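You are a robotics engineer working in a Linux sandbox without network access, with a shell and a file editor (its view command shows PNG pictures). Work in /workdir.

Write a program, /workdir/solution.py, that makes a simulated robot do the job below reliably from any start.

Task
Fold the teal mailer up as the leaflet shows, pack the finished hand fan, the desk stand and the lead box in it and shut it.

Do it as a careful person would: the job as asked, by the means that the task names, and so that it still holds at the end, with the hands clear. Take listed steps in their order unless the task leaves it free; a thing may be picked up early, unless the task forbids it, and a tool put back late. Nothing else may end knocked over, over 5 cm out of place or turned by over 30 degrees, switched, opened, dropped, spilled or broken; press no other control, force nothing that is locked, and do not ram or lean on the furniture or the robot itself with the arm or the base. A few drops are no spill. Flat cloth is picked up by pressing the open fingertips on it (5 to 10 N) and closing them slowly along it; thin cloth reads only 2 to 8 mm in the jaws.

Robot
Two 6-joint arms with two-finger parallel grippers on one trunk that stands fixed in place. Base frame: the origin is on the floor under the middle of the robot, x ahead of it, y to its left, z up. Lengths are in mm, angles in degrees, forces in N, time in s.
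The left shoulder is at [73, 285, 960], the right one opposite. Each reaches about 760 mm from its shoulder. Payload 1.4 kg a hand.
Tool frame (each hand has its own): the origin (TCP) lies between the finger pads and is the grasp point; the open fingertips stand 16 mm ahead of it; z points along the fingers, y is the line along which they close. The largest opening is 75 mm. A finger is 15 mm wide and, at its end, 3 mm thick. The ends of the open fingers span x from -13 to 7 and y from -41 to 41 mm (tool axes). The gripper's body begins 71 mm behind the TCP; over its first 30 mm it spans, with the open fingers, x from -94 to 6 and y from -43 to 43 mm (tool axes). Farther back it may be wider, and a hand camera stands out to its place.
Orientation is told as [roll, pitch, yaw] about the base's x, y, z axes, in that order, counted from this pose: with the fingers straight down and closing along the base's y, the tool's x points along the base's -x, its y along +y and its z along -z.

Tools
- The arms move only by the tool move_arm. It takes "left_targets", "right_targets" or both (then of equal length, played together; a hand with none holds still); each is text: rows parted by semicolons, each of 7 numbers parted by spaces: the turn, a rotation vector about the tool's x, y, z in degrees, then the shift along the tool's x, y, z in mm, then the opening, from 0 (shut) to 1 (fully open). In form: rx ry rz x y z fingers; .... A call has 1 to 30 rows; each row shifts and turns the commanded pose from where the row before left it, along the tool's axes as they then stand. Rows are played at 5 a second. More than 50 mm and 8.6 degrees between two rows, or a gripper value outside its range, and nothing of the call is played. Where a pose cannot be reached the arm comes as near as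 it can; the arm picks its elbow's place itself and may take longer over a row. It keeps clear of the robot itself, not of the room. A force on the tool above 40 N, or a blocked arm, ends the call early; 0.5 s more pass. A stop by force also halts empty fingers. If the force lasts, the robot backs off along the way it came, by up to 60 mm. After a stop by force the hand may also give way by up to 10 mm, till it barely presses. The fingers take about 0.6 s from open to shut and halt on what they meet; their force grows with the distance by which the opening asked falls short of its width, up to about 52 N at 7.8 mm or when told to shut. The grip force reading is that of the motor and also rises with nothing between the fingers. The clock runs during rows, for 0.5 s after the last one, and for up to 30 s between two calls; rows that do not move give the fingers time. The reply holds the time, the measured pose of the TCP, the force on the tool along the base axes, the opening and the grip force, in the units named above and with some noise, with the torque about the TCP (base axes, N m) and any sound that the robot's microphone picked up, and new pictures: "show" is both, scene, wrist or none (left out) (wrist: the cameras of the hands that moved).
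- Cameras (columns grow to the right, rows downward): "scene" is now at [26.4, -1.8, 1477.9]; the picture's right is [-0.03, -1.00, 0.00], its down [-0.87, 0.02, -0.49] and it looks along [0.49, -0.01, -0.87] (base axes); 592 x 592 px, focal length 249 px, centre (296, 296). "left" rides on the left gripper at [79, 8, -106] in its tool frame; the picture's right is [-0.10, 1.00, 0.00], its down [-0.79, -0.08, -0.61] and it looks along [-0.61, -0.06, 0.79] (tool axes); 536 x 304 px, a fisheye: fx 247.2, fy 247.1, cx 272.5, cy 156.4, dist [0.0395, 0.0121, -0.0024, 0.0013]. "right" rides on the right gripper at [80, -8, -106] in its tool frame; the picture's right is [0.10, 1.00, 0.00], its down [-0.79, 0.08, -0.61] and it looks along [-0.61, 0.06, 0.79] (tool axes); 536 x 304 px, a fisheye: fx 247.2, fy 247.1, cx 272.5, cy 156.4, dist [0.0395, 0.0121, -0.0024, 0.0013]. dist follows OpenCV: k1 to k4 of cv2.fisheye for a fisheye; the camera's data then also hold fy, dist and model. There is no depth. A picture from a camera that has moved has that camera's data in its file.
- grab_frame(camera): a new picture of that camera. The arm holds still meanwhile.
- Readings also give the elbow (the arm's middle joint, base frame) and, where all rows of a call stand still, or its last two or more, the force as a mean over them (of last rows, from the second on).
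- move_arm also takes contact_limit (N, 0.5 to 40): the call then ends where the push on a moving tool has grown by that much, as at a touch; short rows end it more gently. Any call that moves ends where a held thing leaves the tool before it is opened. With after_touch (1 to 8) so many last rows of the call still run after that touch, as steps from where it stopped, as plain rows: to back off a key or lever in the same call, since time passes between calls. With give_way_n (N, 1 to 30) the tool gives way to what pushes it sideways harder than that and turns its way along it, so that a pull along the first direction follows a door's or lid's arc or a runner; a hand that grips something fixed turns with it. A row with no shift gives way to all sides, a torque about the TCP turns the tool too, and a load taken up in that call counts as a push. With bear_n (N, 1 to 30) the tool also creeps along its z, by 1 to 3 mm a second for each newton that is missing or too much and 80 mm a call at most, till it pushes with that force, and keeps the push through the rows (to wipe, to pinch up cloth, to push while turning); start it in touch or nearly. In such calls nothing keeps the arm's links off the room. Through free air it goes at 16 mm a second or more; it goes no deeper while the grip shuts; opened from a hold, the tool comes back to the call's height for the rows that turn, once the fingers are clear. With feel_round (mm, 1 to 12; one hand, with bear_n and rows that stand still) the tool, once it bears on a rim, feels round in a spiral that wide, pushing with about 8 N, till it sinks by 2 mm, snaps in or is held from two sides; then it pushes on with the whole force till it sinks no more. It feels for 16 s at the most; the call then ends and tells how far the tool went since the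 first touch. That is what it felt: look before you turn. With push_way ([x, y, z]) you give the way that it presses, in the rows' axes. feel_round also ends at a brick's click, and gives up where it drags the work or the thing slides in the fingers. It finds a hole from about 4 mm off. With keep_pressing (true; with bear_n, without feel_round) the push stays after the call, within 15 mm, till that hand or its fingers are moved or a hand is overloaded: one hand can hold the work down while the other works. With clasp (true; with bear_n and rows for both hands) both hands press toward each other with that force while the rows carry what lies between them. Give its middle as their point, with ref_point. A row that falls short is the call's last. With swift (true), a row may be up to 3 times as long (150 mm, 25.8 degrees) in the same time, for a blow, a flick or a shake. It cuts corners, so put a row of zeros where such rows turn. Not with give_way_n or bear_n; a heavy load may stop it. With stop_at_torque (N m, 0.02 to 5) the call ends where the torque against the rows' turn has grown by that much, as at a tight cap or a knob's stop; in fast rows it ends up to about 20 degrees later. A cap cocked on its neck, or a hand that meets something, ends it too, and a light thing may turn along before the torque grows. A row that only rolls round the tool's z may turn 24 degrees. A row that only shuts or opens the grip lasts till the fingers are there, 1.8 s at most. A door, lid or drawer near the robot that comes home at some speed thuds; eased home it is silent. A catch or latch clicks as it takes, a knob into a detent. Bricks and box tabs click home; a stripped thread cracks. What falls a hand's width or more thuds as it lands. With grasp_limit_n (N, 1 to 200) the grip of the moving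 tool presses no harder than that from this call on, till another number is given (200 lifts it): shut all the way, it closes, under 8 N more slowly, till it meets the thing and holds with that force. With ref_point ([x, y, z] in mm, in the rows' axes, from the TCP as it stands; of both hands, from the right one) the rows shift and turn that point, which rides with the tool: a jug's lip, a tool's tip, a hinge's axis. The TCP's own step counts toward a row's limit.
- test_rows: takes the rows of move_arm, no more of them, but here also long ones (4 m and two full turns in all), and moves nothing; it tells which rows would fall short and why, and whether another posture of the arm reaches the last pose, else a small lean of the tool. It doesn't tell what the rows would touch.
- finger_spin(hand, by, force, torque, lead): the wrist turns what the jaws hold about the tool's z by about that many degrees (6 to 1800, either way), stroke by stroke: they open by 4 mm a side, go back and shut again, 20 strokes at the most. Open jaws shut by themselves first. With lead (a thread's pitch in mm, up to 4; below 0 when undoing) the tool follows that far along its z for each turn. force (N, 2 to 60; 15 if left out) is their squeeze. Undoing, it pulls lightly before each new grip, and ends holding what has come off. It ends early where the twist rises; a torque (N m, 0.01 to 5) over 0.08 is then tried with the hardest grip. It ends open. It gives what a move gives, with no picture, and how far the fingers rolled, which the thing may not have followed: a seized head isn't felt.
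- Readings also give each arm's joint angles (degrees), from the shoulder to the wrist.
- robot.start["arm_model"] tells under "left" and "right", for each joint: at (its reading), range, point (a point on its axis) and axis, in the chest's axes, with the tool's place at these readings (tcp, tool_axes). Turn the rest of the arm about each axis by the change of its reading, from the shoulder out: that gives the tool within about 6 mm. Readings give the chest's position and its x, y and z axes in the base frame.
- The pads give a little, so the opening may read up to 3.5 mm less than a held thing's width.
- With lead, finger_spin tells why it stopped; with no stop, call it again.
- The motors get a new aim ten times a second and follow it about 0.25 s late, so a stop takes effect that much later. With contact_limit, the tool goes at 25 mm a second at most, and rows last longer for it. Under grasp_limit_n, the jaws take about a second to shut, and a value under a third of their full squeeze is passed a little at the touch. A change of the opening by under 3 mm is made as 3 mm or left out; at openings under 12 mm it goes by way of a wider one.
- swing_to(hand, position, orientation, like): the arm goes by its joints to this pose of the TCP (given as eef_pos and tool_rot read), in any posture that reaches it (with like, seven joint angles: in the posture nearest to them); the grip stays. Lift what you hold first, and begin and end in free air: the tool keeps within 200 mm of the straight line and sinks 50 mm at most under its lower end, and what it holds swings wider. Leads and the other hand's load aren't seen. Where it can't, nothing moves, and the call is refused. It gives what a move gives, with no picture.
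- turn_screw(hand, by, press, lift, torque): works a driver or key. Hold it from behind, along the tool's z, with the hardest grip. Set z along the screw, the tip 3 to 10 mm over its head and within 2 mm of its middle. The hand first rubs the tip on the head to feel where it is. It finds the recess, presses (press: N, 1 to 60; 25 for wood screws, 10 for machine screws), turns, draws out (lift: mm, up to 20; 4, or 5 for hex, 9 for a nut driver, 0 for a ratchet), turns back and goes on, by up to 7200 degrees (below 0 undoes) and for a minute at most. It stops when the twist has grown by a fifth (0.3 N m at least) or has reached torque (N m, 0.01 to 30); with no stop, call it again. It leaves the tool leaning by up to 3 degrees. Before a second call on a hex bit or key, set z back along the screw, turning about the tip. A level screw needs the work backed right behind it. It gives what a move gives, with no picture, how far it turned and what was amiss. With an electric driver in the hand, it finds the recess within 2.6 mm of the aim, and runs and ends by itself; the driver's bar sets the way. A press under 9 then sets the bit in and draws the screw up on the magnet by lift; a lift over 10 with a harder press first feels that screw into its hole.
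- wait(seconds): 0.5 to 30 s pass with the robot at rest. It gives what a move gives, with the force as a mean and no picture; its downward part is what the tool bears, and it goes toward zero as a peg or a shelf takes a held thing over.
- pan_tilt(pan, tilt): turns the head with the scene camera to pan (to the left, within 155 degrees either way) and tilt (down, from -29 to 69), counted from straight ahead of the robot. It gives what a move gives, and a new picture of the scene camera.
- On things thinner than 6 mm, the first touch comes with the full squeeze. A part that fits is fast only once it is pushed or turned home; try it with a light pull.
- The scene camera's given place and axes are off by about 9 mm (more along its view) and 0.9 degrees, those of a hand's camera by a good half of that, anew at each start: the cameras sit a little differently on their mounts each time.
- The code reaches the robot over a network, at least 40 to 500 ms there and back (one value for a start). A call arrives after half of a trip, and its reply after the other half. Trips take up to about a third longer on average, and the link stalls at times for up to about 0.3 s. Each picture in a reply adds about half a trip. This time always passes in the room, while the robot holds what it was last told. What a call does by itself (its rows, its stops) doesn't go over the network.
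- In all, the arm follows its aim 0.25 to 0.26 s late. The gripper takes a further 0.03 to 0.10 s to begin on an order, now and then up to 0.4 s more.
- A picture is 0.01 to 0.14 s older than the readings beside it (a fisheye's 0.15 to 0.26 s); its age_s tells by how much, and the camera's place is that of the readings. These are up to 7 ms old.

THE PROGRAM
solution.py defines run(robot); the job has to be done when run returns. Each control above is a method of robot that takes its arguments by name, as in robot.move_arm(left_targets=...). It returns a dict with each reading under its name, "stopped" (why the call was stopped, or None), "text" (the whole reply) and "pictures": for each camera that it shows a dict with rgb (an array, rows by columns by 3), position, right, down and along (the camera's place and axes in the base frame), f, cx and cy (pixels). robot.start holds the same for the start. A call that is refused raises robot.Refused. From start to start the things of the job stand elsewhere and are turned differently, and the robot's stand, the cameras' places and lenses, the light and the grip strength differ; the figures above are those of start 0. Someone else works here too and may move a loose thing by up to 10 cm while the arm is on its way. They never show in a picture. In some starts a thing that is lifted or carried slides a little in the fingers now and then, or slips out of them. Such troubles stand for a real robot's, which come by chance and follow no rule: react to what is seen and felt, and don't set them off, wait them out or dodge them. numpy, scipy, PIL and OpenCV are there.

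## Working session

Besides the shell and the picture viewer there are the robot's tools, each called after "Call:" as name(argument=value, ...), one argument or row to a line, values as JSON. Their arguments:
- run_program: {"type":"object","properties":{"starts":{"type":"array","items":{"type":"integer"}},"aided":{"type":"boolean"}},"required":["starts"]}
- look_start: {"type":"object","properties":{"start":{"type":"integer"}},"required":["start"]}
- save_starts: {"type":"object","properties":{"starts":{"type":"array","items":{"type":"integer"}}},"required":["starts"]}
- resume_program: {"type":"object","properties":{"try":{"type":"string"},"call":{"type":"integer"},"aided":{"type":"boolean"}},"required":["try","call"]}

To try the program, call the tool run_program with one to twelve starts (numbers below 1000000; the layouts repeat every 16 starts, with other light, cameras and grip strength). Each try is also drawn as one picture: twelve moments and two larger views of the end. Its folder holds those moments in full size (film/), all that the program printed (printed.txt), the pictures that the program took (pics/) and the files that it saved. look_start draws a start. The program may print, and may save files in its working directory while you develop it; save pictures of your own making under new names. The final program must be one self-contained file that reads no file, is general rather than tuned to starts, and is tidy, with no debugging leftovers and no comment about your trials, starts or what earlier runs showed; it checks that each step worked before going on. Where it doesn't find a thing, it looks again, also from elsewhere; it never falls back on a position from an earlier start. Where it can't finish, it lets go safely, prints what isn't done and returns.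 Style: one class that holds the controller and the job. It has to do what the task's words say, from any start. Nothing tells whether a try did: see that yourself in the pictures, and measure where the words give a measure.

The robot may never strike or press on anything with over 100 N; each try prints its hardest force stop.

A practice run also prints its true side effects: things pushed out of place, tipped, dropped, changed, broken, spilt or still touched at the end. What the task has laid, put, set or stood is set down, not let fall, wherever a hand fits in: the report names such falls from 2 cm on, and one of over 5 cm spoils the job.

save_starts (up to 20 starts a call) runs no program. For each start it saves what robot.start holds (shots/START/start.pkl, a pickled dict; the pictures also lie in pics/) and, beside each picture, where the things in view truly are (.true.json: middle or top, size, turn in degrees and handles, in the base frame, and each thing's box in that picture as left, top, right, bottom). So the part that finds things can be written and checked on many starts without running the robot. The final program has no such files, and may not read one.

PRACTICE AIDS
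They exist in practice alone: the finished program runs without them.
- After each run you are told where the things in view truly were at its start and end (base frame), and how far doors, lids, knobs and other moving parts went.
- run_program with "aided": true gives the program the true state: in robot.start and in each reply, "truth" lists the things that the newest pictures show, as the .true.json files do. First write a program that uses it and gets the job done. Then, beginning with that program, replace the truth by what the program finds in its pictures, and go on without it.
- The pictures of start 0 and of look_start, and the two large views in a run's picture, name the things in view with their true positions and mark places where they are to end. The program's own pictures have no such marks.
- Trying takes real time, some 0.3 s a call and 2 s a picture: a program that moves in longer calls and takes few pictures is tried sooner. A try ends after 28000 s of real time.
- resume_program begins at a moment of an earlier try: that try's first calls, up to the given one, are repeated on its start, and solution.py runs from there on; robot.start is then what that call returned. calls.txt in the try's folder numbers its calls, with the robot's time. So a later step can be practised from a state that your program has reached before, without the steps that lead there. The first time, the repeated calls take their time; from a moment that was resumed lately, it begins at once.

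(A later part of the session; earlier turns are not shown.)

View /workdir/view/a.png

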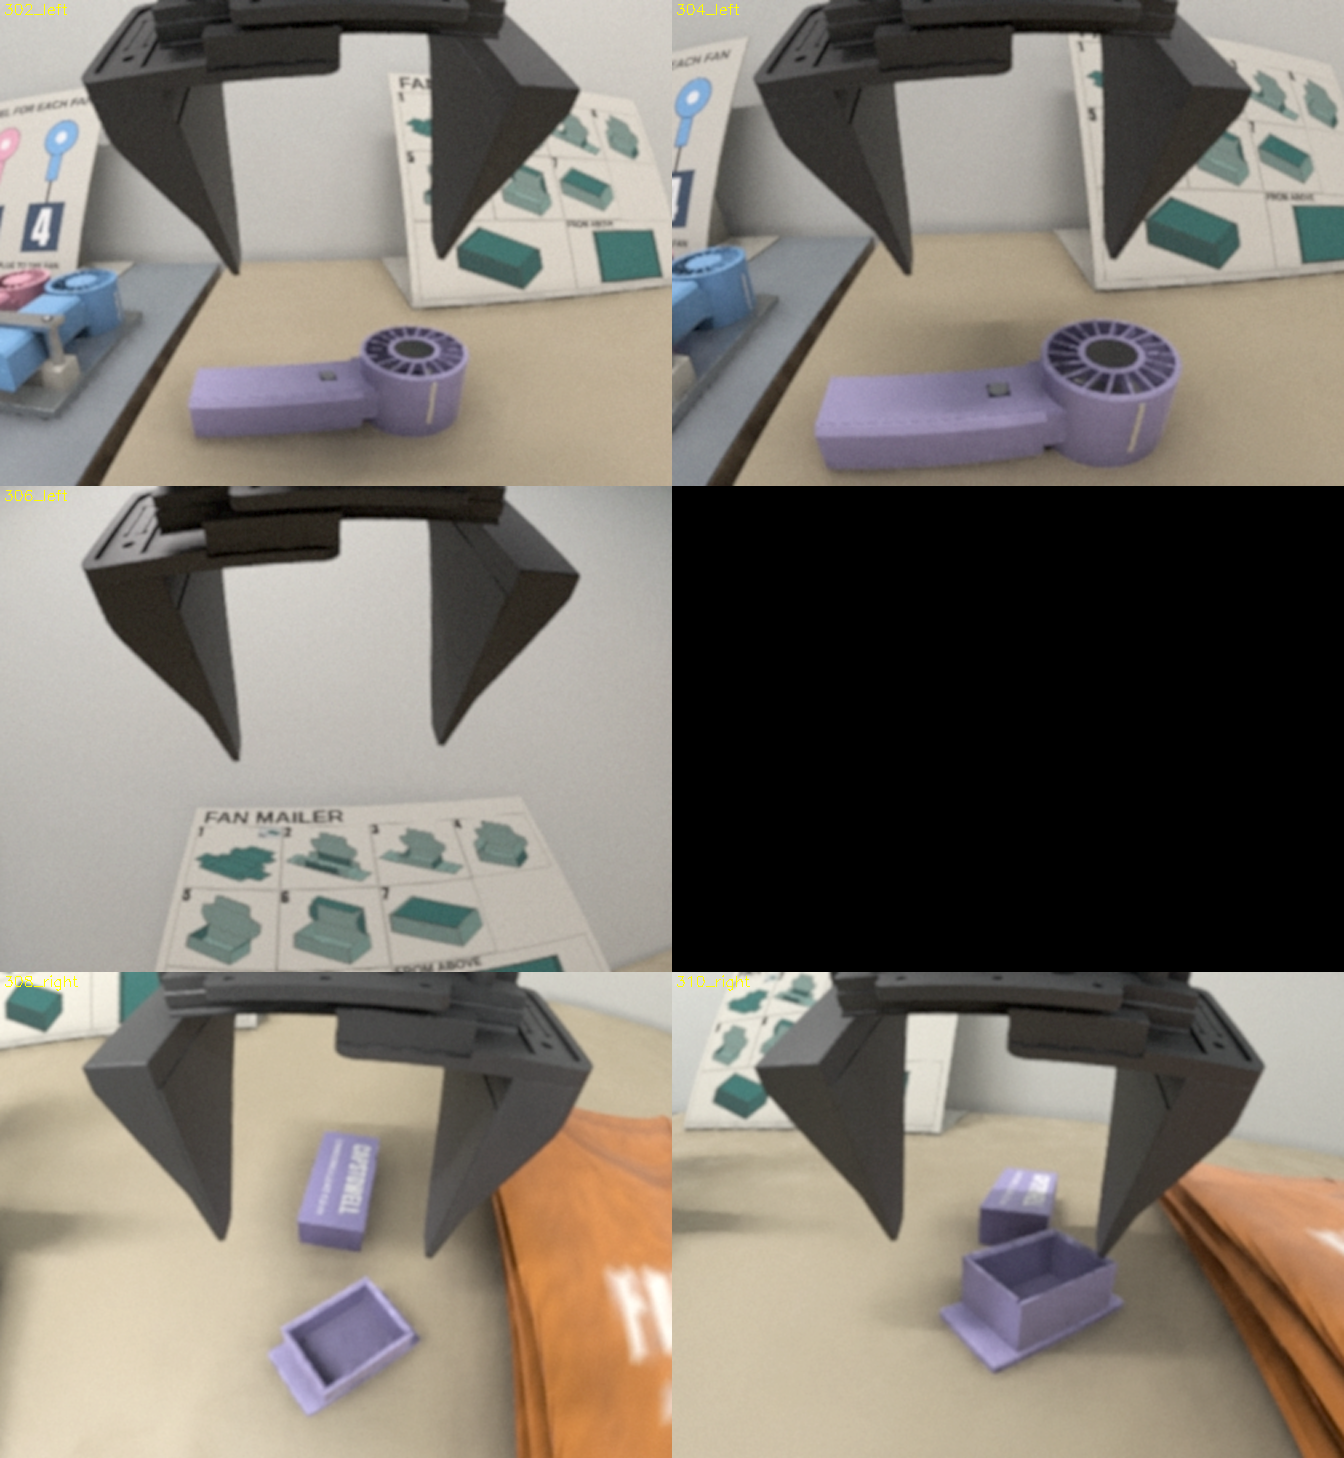

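```bash
cd /workdir && wc -l dev/*.py && cat dev/g0.py
```

```text
    49 dev/base.py
    54 dev/cl.py
    84 dev/ctl.py
    63 dev/dbg.py
    24 dev/e1.py
     5 dev/e10.py
    12 dev/e11.py
     2 dev/e12.py
    15 dev/e13.py
    26 dev/e14.py
     2 dev/e15.py
     2 dev/e16.py
    12 dev/e17.py
    13 dev/e18.py
    13 dev/e2.py
    15 dev/e3.py
    27 dev/e4.py
    25 dev/e5.py
    15 dev/e6.py
    23 dev/e7.py
    22 dev/e8.py
    20 dev/e9.py
    78 dev/fit0.py
    37 dev/fit1.py
    26 dev/fitf.py
    21 dev/fitk.py
    14 dev/fitk2.py
    31 dev/fitk3.py
   171 dev/g0.py
   329 dev/g1.py
   169 dev/g2.py
   137 dev/g3.py
    16 dev/geo.py
     6 dev/jq.py
    23 dev/kin.py
     9 dev/mk.py
    11 dev/off.py
    39 dev/plan.py
    23 dev/sheet.py
   104 dev/sim.py
    12 dev/summ.py
    15 dev/t.py
    10 dev/t_ik.py
    17 dev/tips.py
     7 dev/tr.py
    23 dev/vis.py
  1851 total
"""Fold the teal mailer, pack the fan, the desk stand and the lead box in it, and shut it.

Lengths are in mm and angles in degrees.  The box frame has its origin on the table under the
middle of the mailer's floor, x toward the lid, y to the left and z up.
"""
import math

import cv2
import numpy as np
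from scipy.ndimage import map_coordinates
from scipy.spatial.transform import Rotation

HANDS = ('left', 'right')
SIDE = {'left': 1, 'right': -1}
OTHER = {'left': 'right', 'right': 'left'}
X, Y, Z = np.eye(3)
TIP, OUTER_TIP = (0, 0, 16), (0, 37.5, 16)                   # spots of the left tool
DOWN = np.diag([-1.0, 1.0, -1.0])
TABLE = 740.0
CARD = 3.0
FRONT_CREASE = np.array([-64, 0, 1.5])

JOINT_RANGE = np.array([[-148, 173], [-88, 118], [2, 175], [-88, 88], [2, 178], [-118, 118]], float)
STIFFNESS = np.radians([75, 75, 75, 14, 12, 10])            # N m per degree
FRICTION = np.array([[0.27, 0.2, 0.15, 1.1, 0.75, 0.9],      # degrees that a moving joint trails,
                     [0, 0.26, 0.32, 1.0, 0, 0]])           # and how that grows with its load

# One half of the flat blank's outline, from the thumb notch round to the middle of the tuck flap.
OUTLINE = [(-128.3, 10), (-128.3, 109.8), (-125.8, 109.8), (-125.8, 144), (-112, 170), (-70, 170),
           (-65.5, 170), (-65.5, 179.5), (-61.5, 179.5), (-59, 249), (59, 249), (61.5, 179.5),
           (65.5, 179.5), (65.5, 170), (70, 170), (112, 170), (125.8, 144), (125.8, 109.8),
           (129, 109.8), (129, 101.7), (133, 101.7), (137.5, 116), (147, 131), (165, 147.5),
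           (185, 158), (228, 158), (249, 101.7), (253.7, 101.7), (253.7, 98), (297, 98), (308, 93),
           (312, 83), (312, 0)]
BLANK = np.array(OUTLINE + [(x, -y) for x, y in OUTLINE[-2::-1]], float)


class Failed(Exception):
    """A step of the job could not be done."""


def vec(*values):
    return np.array(values, float)


def unit(v):
    return np.asarray(v, float) / np.linalg.norm(v)


def turn(axis, degrees):
    return Rotation.from_rotvec(unit(axis) * math.radians(degrees)).as_matrix()


def from_rotvec(degrees):
    return Rotation.from_rotvec(np.radians(degrees)).as_matrix()


def to_rotvec(matrix):
    return np.degrees(Rotation.from_matrix(matrix).as_rotvec())


def sind(degrees):
    return math.sin(math.radians(degrees))


def cosd(degrees):
    return math.cos(math.radians(degrees))


def slant(tilt, toward=0.0):
    """The lean of a hand that is tilted outward and then swung round toward the robot."""
    return tilt * cosd(toward), tilt * sind(toward), -toward


def leaning(out, near=0.0, yaw=0.0):
    """The left tool's axes when it leans outward and toward the robot, with its camera turned outward."""
    return from_rotvec(vec(-out, -near, 0)) @ turn(Z, -yaw) @ DOWN


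def forward(hand, q):
    """The TCP's place and axes at these six joint angles, and the Jacobian there (m, rad)."""
    s = SIDE[hand]
    points = np.array([[60, 0, 960], [80, 0, 960], [80, 0, 1224], [325, 0, 1284], [399, 0, 1284],
                       [399, 0, 1284]], float) + 300 * s * Y
    axes = np.array([-s * Z, Y, Y, Y, s * Z, -s * X])
    turns = from_rotvec(axes * (q - vec(0, 0, 90, 0, 90, 0))[:, None])
    R, p = np.eye(3), np.zeros(3)
    for i in range(6):
        shift = points[i] - turns[i] @ points[i]
        points[i], axes[i] = R @ points[i] + p, R @ axes[i]
        p, R = R @ shift + p, R @ turns[i]
    p = R @ vec(565.3, 300 * s, 1240) + p
    return p, R @ np.column_stack([-Z, Y, X]), np.vstack([np.cross(axes, p - points).T / 1000, axes.T])


def inverse(hand, p, R):
    """The six joint angles for a pose of the TCP, or None where it is out of reach."""
    s = SIDE[hand]
    wrist = p - 166.3 * R[:, 2] - 44 * R[:, 0] - vec(60, 300 * s, 960)
    yaw = math.atan2(wrist[1], wrist[0])
    ahead, across = vec(math.cos(yaw), math.sin(yaw), 0), vec(-math.sin(yaw), math.cos(yaw), 0)
    pitch = math.atan2(-R[2, 2], R[:, 2] @ ahead)
    link = ahead * math.cos(pitch) - Z * math.sin(pitch)
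    reach, height = (wrist - 74 * link) @ ahead - 20, (wrist - 74 * link)[2]
    upper, fore, span = 264.0, math.hypot(245, 60), math.hypot(reach, height)
    if not upper - fore < span < upper + fore:
        return None
    lift = math.atan2(height, reach) + math.acos((upper ** 2 + span ** 2 - fore ** 2) / (2 * upper * span))
    slope = math.atan2(height - upper * math.sin(lift), reach - upper * math.cos(lift)) - math.atan2(60, 245)
    level = np.cross(across, link)
    roll = math.atan2(R[:, 0] @ np.cross(R[:, 2], level), R[:, 0] @ level)
    swing = math.asin(np.clip(R[:, 2] @ across, -1, 1))
    bend = (pitch + slope + math.pi) % (2 * math.pi) - math.pi
    return np.degrees([-s * yaw, math.pi / 2 - lift, lift - slope, bend, math.pi / 2 + s * swing, -s * roll])


def slack(hand, p, R):
    """How many degrees the nearest joint is from the end of its range at a pose."""
    q = inverse(hand, p, R)
    if q is None:
        return -99.0
    return float(min((q - JOINT_RANGE[:, 0]).min(), (JOINT_RANGE[:, 1] - q).min(), q[2] - 22))


def within_reach(hand, p, R):
    """This pose, or the nearest one that the arm reaches by leaning the tool about its fingertips."""
    across = np.cross(Z, p - vec(60, 300 * SIDE[hand], 0))
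    for lean in sorted(range(-40, 41, 2), key=abs):
        leaned = turn(across, lean) @ R
        place = p + 16 * (R - leaned)[:, 2]
        if slack(hand, place, leaned) > 3:
            return place, leaned
    raise Failed(f'the {hand} hand cannot reach {np.round(p)}')


def project(picture, place, axes, points):
    """Pixels of points for a camera at this place, with these axes (right, down, along)."""
    d = (points - place) @ axes
    if 'dist' not in picture:
        return d[..., :2] / np.maximum(d[..., 2:], 1.0) * picture['f'] + vec(picture['cx'], picture['cy'])
    r = np.hypot(d[..., 0], d[..., 1]) + 1e-9
    t = np.arctan2(r, d[..., 2])
    bent = t * np.polyval([*picture['dist'][::-1], 1], np.minimum(t, 1.5) ** 2)
    return d[..., :2] * (bent / r)[..., None] * vec(picture['f'], picture['fy']) + vec(picture['cx'], picture['cy'])


def sample(image, pixels):
    return map_coordinates(image, [pixels[..., 1] - 0.5, pixels[..., 0] - 0.5], order=1, cval=np.nan)


def colours(picture):
    """How teal, how bright and how blue each pixel is."""
    r, g, b = np.moveaxis(cv2.GaussianBlur(picture['rgb'].astype(np.float32), (0, 0), 0.7), -1, 0)
    return (g - r) / (g + r + 20), (r + g + b) / 3, (b - g) / (b + g + 20)


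def camera_axes(picture):
    u, _, v = np.linalg.svd(np.column_stack([picture['right'], picture['down'], picture['along']]))
    return u @ v


def along_polygon(corners, spacing):
    """Points along a polygon's longer sides, and the sides' directions there."""
    points, ways = [], []
    for a, b in zip(corners[:-1], corners[1:]):
        count = int(np.linalg.norm(b - a) / spacing - 0.4)
        points += [a + (b - a) * (i + 0.5) / count for i in range(count)]
        ways += [unit(b - a)] * max(count, 0)
    return np.array(points), np.array(ways)
```

```bash
cd /workdir && cat dev/g1.py
```

```text
class MailerJob:
    def __init__(self, robot):
        self.robot = robot
        self.reading = robot.start
        self.command = {hand: self.read_pose(hand) for hand in HANDS}
        self.goal = dict(self.command)
        self.opening = {hand: min(1.0, self.reading[hand + '_opening'] / 75) for hand in HANDS}
        self.heading = {hand: np.zeros(6) for hand in HANDS}
        self.push = {hand: np.zeros(3) for hand in HANDS}
        self.trim = {hand: np.zeros(6) for hand in HANDS}
        self.error = {hand: np.zeros(24) for hand in HANDS}
        self.origin, self.yaw = vec(350, 0, TABLE), 0.0
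        self.head = self.held = None

    # ------------------------------------------------------------------ the arms

    def call(self, control, **arguments):
        reply = getattr(self.robot, control)(**arguments)
        if 'left_eef_pos' in reply:
            self.reading = reply
        return reply

    def read_pose(self, hand):
        angles = Rotation.from_euler('xyz', self.reading[hand + '_tool_rot'], degrees=True)
        return vec(*self.reading[hand + '_eef_pos']), angles.as_matrix() @ DOWN

    def read_joints(self, hand):
        q = inverse(hand, *self.read_pose(hand))
        return np.delete(vec(*self.reading[hand + '_joint angles']), 2) if q is None else q

    @staticmethod
    def weight_torque(hand, q):
        """The torque that a kilogram at the hand's middle puts on each joint."""
        _, R, J = forward(hand, q)
        return -9.81 * (J[2] + np.cross(J[3:].T, R @ vec(-0.04, 0, -0.11))[:, 2])

    def trail(self, hand, q):
        """By how much friction holds each joint back from its command."""
        return (FRICTION[0] + FRICTION[1] * np.abs(self.weight_torque(hand, q))) * self.heading[hand]

    def misreading(self, hand, q):
        """By how much the joints truly stand off their readings: an offset and a sag."""
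        return self.error[hand][:6] + self.error[hand][6:12] * self.weight_torque(hand, q)

    def pose(self, hand):
        """Where the TCP truly is."""
        q = self.read_joints(hand)
        return forward(hand, q + self.misreading(hand, q))[:2]

    def joints_for(self, hand, p, R):
        """The readings at which the TCP truly has this pose."""
        q = inverse(hand, *within_reach(hand, p, R))
        return q - self.misreading(hand, q - self.misreading(hand, q))

    def swing(self, hand, p, R):
        """Go to a pose through free air, which also makes the commanded pose known."""
        q = self.joints_for(hand, p, R)
        self.heading[hand] = np.sign(q - self.read_joints(hand))
        self.command[hand] = forward(hand, q + self.trail(hand, q))[:2]
        angles = Rotation.from_matrix(self.command[hand][1] @ DOWN).as_euler('xyz', degrees=True)
        self.call('swing_to', hand=hand, position=self.command[hand][0].tolist(), orientation=angles.tolist(),
                  like=np.insert(q, 2, 0).tolist())
        self.goal[hand], self.push[hand], self.trim[hand] = (p, R), np.zeros(3), np.zeros(6)

    def move(self, left=None, right=None, step=25.0, show=None, **options):
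        """Take one hand or both through waypoints (place, axes, opening, force on the work).

        What a waypoint leaves out stays as it is.  Each joint is led by what friction and the
        force will hold it back.
        """
        ways = {}
        for hand, way in (('left', left), ('right', right)):
            if way is not None:
                ways[hand] = [(*self.goal[hand], self.opening[hand], self.push[hand])]
                for point in way:
                    point = (*point, None, None, None, None)[:4]
                    ways[hand].append(tuple(old if new is None else new for old, new in zip(ways[hand][-1], point)))
        rows = {hand: [] for hand in ways}
        for i in range(1, max(map(len, ways.values()))):
            legs = {hand: (way[min(i, len(way)) - 1], way[min(i, len(way) - 1)]) for hand, way in ways.items()}
            count = max(max((np.linalg.norm(b[0] - a[0]) + 2.5 * np.linalg.norm(b[3] - a[3])) / step,
                            np.linalg.norm(to_rotvec(a[1].T @ b[1])) / 6.5, 1) for a, b in legs.values())
            for hand, (a, b) in legs.items():
                spin = to_rotvec(a[1].T @ b[1])
                rows[hand] += [(a[0] + t * (b[0] - a[0]), a[1] @ from_rotvec(t * spin), b[2], a[3] + t * (b[3] - a[3]))
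                               for t in np.linspace(0, 1, math.ceil(count - 1e-6) + 1)[1:]]
        total = len(next(iter(rows.values())))
        for first in range(0, total, 24):
            aims = {hand: [self.aim(hand, *row) for row in rows[hand][first:first + 24]] for hand in ways}
            last = first + 24 >= total
            reply = self.play(aims, **options, **({'show': show} if show and last else {}))
            if reply['stopped']:
                break
        return reply

    def aim(self, hand, p, R, opening, push):
        """The pose to command so that the hand comes to (p, R) and pushes with this force."""
        q = self.joints_for(hand, p, R)
        arm = forward(hand, q)[2].T @ np.vstack([np.eye(3), np.cross(R[:, 2] * 0.016, np.eye(3)).T])
        change = q - self.joints_for(hand, *self.goal[hand])
        self.heading[hand] = np.clip(self.heading[hand] + change / 0.15, -1, 1)
        self.goal[hand], self.opening[hand], self.push[hand] = (p, R), opening, push
        q = q + self.trail(hand, q) + arm @ push / STIFFNESS + self.trim[hand]
        return (*forward(hand, np.clip(q, JOINT_RANGE[:, 0] + 1, JOINT_RANGE[:, 1] - 1))[:2], opening)

    def play(self, aims, **options):
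        """Send commanded poses as rows, halving those that are too long for one row."""
        texts = {hand: [] for hand in aims}
        for i in range(len(next(iter(aims.values())))):
            parts = max(max(np.linalg.norm(aims[hand][i][0] - self.command[hand][0]) / 48,
                            np.linalg.norm(to_rotvec(self.command[hand][1].T @ aims[hand][i][1])) / 8.4, 1)
                        for hand in aims)
            parts = math.ceil(parts)
            for hand in aims:
                (p0, R0), (p1, R1, opening) = self.command[hand], aims[hand][i]
                spin = to_rotvec(R0.T @ R1) / parts
                for k in range(parts):
                    shift = (R0 @ from_rotvec(spin * k)).T @ (p1 - p0) / parts
                    texts[hand].append(' '.join(f'{v:.3f}' for v in (*spin, *shift, opening)))
                self.command[hand] = (p1, R1)
        for first in range(0, len(texts[hand]), 30):
            reply = self.call('move_arm', **{h + '_targets': '; '.join(texts[h][first:first + 30]) for h in aims},
                              **options)
            if reply['stopped'] or 'short' in reply['text']:
                for h in aims:
                    self.command[h], self.goal[h] = self.read_pose(h), self.pose(h)
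                    self.push[h], self.trim[h], self.heading[h] = np.zeros(3), np.zeros(6), np.zeros(6)
                return dict(reply, stopped=reply['stopped'] or 'fell short')
        return reply

    def settle(self, *hands, within=1.5, tries=3):
        """Take out what is left of the joints' lag while the hands are in free air."""
        for _ in range(tries):
            late = [h for h in hands if np.linalg.norm(self.pose(h)[0] - self.goal[h][0]) > within]
            if not late:
                return
            for hand in late:
                lag = self.joints_for(hand, *self.goal[hand]) - self.read_joints(hand)
                far = np.abs(lag) > vec(0.08, 0.08, 0.1, 0.2, 0.2, 0.4)
                onward = far & (lag * self.heading[hand] > 0.9 * np.abs(lag))
                self.trim[hand] = np.clip(self.trim[hand] + np.where(onward, lag, 0), -2, 2)
                self.heading[hand] = np.where(far, np.sign(lag), self.heading[hand])
            self.move(**{hand: [()] for hand in late})

    # ------------------------------------------------------------------ frames

    def axes(self):
        return turn(Z, self.yaw)

    def to_base(self, point):
        return self.origin + np.asarray(point, float) @ self.axes().T

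    def to_box(self, point):
        return (point - self.origin) @ self.axes()

    def at(self, point, R, opening=None, push=(0, 0, 0), spot=(0, 0, 16)):
        """The waypoint that puts a spot of the tool at a point of the box frame."""
        R = self.axes() @ R
        return self.to_base(point) - R @ vec(*spot), R, opening, self.axes() @ vec(*push)

    def where(self, hand, spot=(0, 0, 16)):
        p, R = self.pose(hand)
        return self.to_box(p + R @ vec(*spot))

    # ------------------------------------------------------------------ the cameras

    def shot(self, camera, reply=None):
        """A picture, with the camera's calibrated place and axes added to it."""
        reply = reply or self.call('grab_frame', camera=camera)
        picture = dict(reply['pictures'][camera], name=camera)
        picture['teal'], picture['bright'], picture['blue'] = colours(picture)
        place, axes = vec(*picture['position']), camera_axes(picture)
        if camera == 'scene':
            picture['view'] = self.head or (place, axes)
        else:
            p, R = self.read_pose(camera)
            picture['joints'], picture['mount'] = self.read_joints(camera), (R.T @ (place - p), R.T @ axes)
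            picture['view'] = self.hand_view(picture, self.error[camera])
        return picture

    def hand_view(self, picture, error):
        hand, q = picture['name'], picture['joints']
        p, R, _ = forward(hand, q + error[:6] + error[6:12] * self.weight_torque(hand, q))
        return p + R @ (picture['mount'][0] + error[12:15]), R @ from_rotvec(error[15:18]) @ picture['mount'][1]

    def find_blank(self, picture):
        """Place the flat blank by laying its shape over the teal on the table."""
        cell = 4.0
        xs, ys = np.arange(-60, 980, cell), np.arange(-640, 640, cell)
        ground = np.stack(np.broadcast_arrays(xs[:, None], ys[None], TABLE), -1)
        teal = ((picture['teal'] > 0.12) & (picture['blue'] < 0.09)).astype(np.float32)
        teal = np.nan_to_num(sample(teal, project(picture, *picture['view'], ground)))
        best = (0.0,)
        for yaw in range(-70, 71, 2):
            shape = np.zeros((190, 190), np.float32)
            corners = (BLANK @ turn(Z, yaw)[:2, :2].T / cell + 95)[:, ::-1]
            cv2.fillPoly(shape, [np.round(corners * 16).astype(np.int32)], 1, shift=4)
            shape = (2 * shape - cv2.dilate(shape, np.ones((9, 9)))) / shape.sum()
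            score = cv2.filter2D(teal, -1, shape, borderType=cv2.BORDER_CONSTANT)
            i, j = np.unravel_index(score.argmax(), score.shape)
            best = max(best, (score[i, j], xs[i], ys[j], yaw))
        if best[0] < 0.7:
            return False
        self.origin, self.yaw = vec(best[1], best[2], TABLE), float(best[3])
        return True

    def fit_blank(self, picture):
        """The camera's place and axes in the box frame, from the flat blank's outline.

        Also gives the weight matrix of that estimate; None where too little of the outline shows.
        """
        points, ways = along_polygon(np.c_[BLANK, np.full(len(BLANK), CARD)], 6)
        outward = np.cross(Z, ways)
        place, axes = self.to_box(picture['view'][0]), self.axes().T @ picture['view'][1]
        spread = vec(20, 20, 20, 5, 5, 5) if picture['name'] != 'scene' else vec(15, 15, 15, 2, 2, 2)

        def pixels(x, p):
            return project(picture, place + x[:3], from_rotvec(x[3:]) @ axes, p)

        x = np.zeros(6)
        for reach in (30, 25, 20, 12, 8, 5, 4, 3) if picture['name'] != 'scene' else (8, 5, 3, 3):
            uv = pixels(x, points)
            normal = (pixels(x, points + ways) - uv)[:, ::-1] * vec(1, -1)
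            normal /= np.linalg.norm(normal, axis=1)[:, None]
            normal *= np.sign(np.sum(normal * (pixels(x, points + outward) - uv), 1))[:, None]
            s = np.arange(-reach - 3, reach + 3.1, 0.5)
            line = uv[:, None] + s[None, :, None] * normal[:, None]
            teal, bright = sample(picture['teal'], line), sample(picture['bright'], line)
            border = (teal[:, :-12] > 0.13) & (teal[:, 12:] < 0.04) & (bright[:, 12:] > 0.9 * bright[:, :-12])
            drop = np.nan_to_num(np.where(border, teal[:, 4:-8] - teal[:, 8:-4], 0))
            drop *= np.exp(-0.5 * (s[6:-6] / reach) ** 2)
            good = drop.max(1) > 0.03
            if good.sum() < 40:
                return None
            first = drop.argmax(1)[good]
            across = np.take_along_axis(teal[good], first[:, None] + np.arange(13), 1)
            share = np.clip((across - across[:, -1:]) / (across[:, :1] - across[:, -1:]), 0, 1).sum(1)
            found = uv[good] + (s[first] + 0.5 * share - 0.25)[:, None] * normal[good]
            prior = (reach / 3 / spread) ** 2
            for _ in range(4):
                miss = np.array([np.sum((pixels(x + 0.01 * d, points[good]) - found) * normal[good], 1)
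                                 for d in np.vstack([np.zeros(6), np.eye(6)])])
                slope, weight = (miss[1:] - miss[0]) / 0.01, 1 / (1 + (4 * miss[0] / reach) ** 2)
                information = (slope * weight) @ slope.T + np.diag(prior)
                x = x - np.linalg.solve(information, slope @ (weight * miss[0]) + prior * x)
        if np.median(np.abs(miss[0])) > 0.8:
            return None
        return place + x[:3], from_rotvec(x[3:]) @ axes, information

    @staticmethod
    def find_fingertips(pictures):
        """The pixels of the two open fingertips: the ends of what is dark in all of the pictures."""
        green = np.percentile([p['rgb'][..., 1] for p in pictures], 70, axis=0).astype(np.float32)
        green = cv2.resize(cv2.GaussianBlur(green, (0, 0), 0.6), None, fx=4, fy=4, interpolation=cv2.INTER_CUBIC)
        tips = []
        for sign in (-1, 1):
            u, v = np.round(4 * project(pictures[0], *pictures[0]['mount'], vec(7, 39 * sign, 16))).astype(int)
            window = green[v - 100:v + 200, u - 130:u + 130]
            dark = window < (np.percentile(window, 3) + np.percentile(window, 65)) / 2
            _, labels = cv2.connectedComponents(dark.astype(np.uint8))
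            finger = np.bincount(labels[-1][labels[-1] > 0], minlength=1).argmax()
            rows, columns = np.nonzero((labels == finger) & dark)
            if not len(rows) or rows.min() == 0:
                return None
            tips.append(vec(columns[rows < rows.min() + 6].mean() + 0.5 + u - 130, rows.min() + v - 100) / 4)
        return np.array(tips)

    def solve_calibration(self, sights, tips):
        """Fit both arms' misreadings, their cameras' mounts and the blank's place to the sights."""
        spread = np.r_[1, 2.5, 2.5, 3, 1.5, 2, 0.01, 0.6, 0.5, 0.6, 0.6, 0.1, 4, 4, 5, 0.4, 0.4, 0.4]
        usual = np.r_[np.zeros(6), 0, 0.3, 0, 0.9, 0.6, 0, np.zeros(6)]
        loose = np.diag(vec(1.0, 1.0, 1.0, 0.2, 0.2, 0.2) ** 2)
        weights = [np.linalg.cholesky(np.linalg.inv(np.linalg.inv(fit[2]) + loose)).T for _, fit in sights]

        def misses(x):
            errors = {'left': x[:18], 'right': x[18:36]}
            origin, axes = vec(x[36], x[37], TABLE), turn(Z, x[38])
            out = [(errors[hand] - usual) / spread for hand in HANDS]
            for (picture, fit), weight in zip(sights, weights):
                hand = picture['name']
                place, view = picture['view'] if hand == 'scene' else self.hand_view(picture, errors[hand])
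                miss = np.r_[(place - origin) @ axes - fit[0], to_rotvec(axes.T @ view @ fit[1].T)]
                out.append(miss / vec(7, 7, 8, 0.7, 0.7, 0.7) if hand == 'scene' else weight @ miss)
            for hand in HANDS:
                picture = next(p for p, _ in sights if p['name'] == hand)
                place, view = picture['mount'][0] + errors[hand][12:15], from_rotvec(errors[hand][15:18])
                seen = project(picture, place, view @ picture['mount'][1], np.array([[7, -39, 16], [7, 39, 16]]))
                out.append((seen - tips[hand]).ravel() / 0.5)
            return np.concatenate(out)

        x = np.r_[self.error['left'][:18], self.error['right'][:18], self.origin[:2], self.yaw]
        for _ in range(3):
            miss = misses(x)
            slope = np.array([misses(x + 0.01 * d) - miss for d in np.eye(len(x))]) / 0.01
            x = x - np.linalg.solve(slope @ slope.T, slope @ miss)
        self.error = {'left': x[:18], 'right': x[18:36]}
        self.origin, self.yaw = vec(x[36], x[37], TABLE), x[38]
        return misses(x)[36:]

    def park(self, *hands):
        self.move(**{hand: [(vec(240, 430 * SIDE[hand], 960), DOWN, 1.0, np.zeros(3))] for hand in hands}, step=45)

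    def calibrate(self):
        """Find the blank and use it as the target that calibrates the arms and all three cameras."""
        for hand in HANDS:
            self.swing(hand, vec(240, 430 * SIDE[hand], 960), DOWN)
        scene = self.shot('scene', self.call('pan_tilt', pan=0, tilt=58))
        if not self.find_blank(scene):
            raise Failed('the mailer was not found')
        sights, tips = [(scene, self.fit_blank(scene))], {}
        views = [((-10, 150, 90), 10, 0, 0), ((20, 120, 60), 45, 30, 0), ((60, 130, 90), 85, 0, 25),
                 ((150, 60, 70), 30, 0, -25), ((40, 10, 100), 50, -20, 10), ((0, 190, 50), 0, 35, -10)]
        for hand in HANDS:
            s, pictures = SIDE[hand], []
            for (x, y, z), yaw, inward, ahead in views:
                R = turn(X, -s * inward) @ turn(Y, -ahead) @ turn(Z, -s * yaw) @ DOWN
                point = self.to_base((x, s * y, z)) - 16 * R[:, 2]
                if slack(hand, point, R) > 8:
                    self.move(**{hand: [(point, R, 1.0), ()]}, step=45)
                    pictures.append(self.shot(hand))
            self.park(hand)
            tips[hand] = self.find_fingertips(pictures)
            sights += [(p, fit) for p in pictures for fit in [self.fit_blank(p)] if fit]
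        miss = self.solve_calibration(sights, tips)
        self.head = self.to_base(sights[0][1][0]), self.axes() @ sights[0][1][1]
        self.goal = {hand: self.pose(hand) for hand in HANDS}
        self.debug('calibrated', len(sights), np.round(np.std(miss), 2), np.round(np.abs(miss).max(), 2), self.origin, self.yaw)
```

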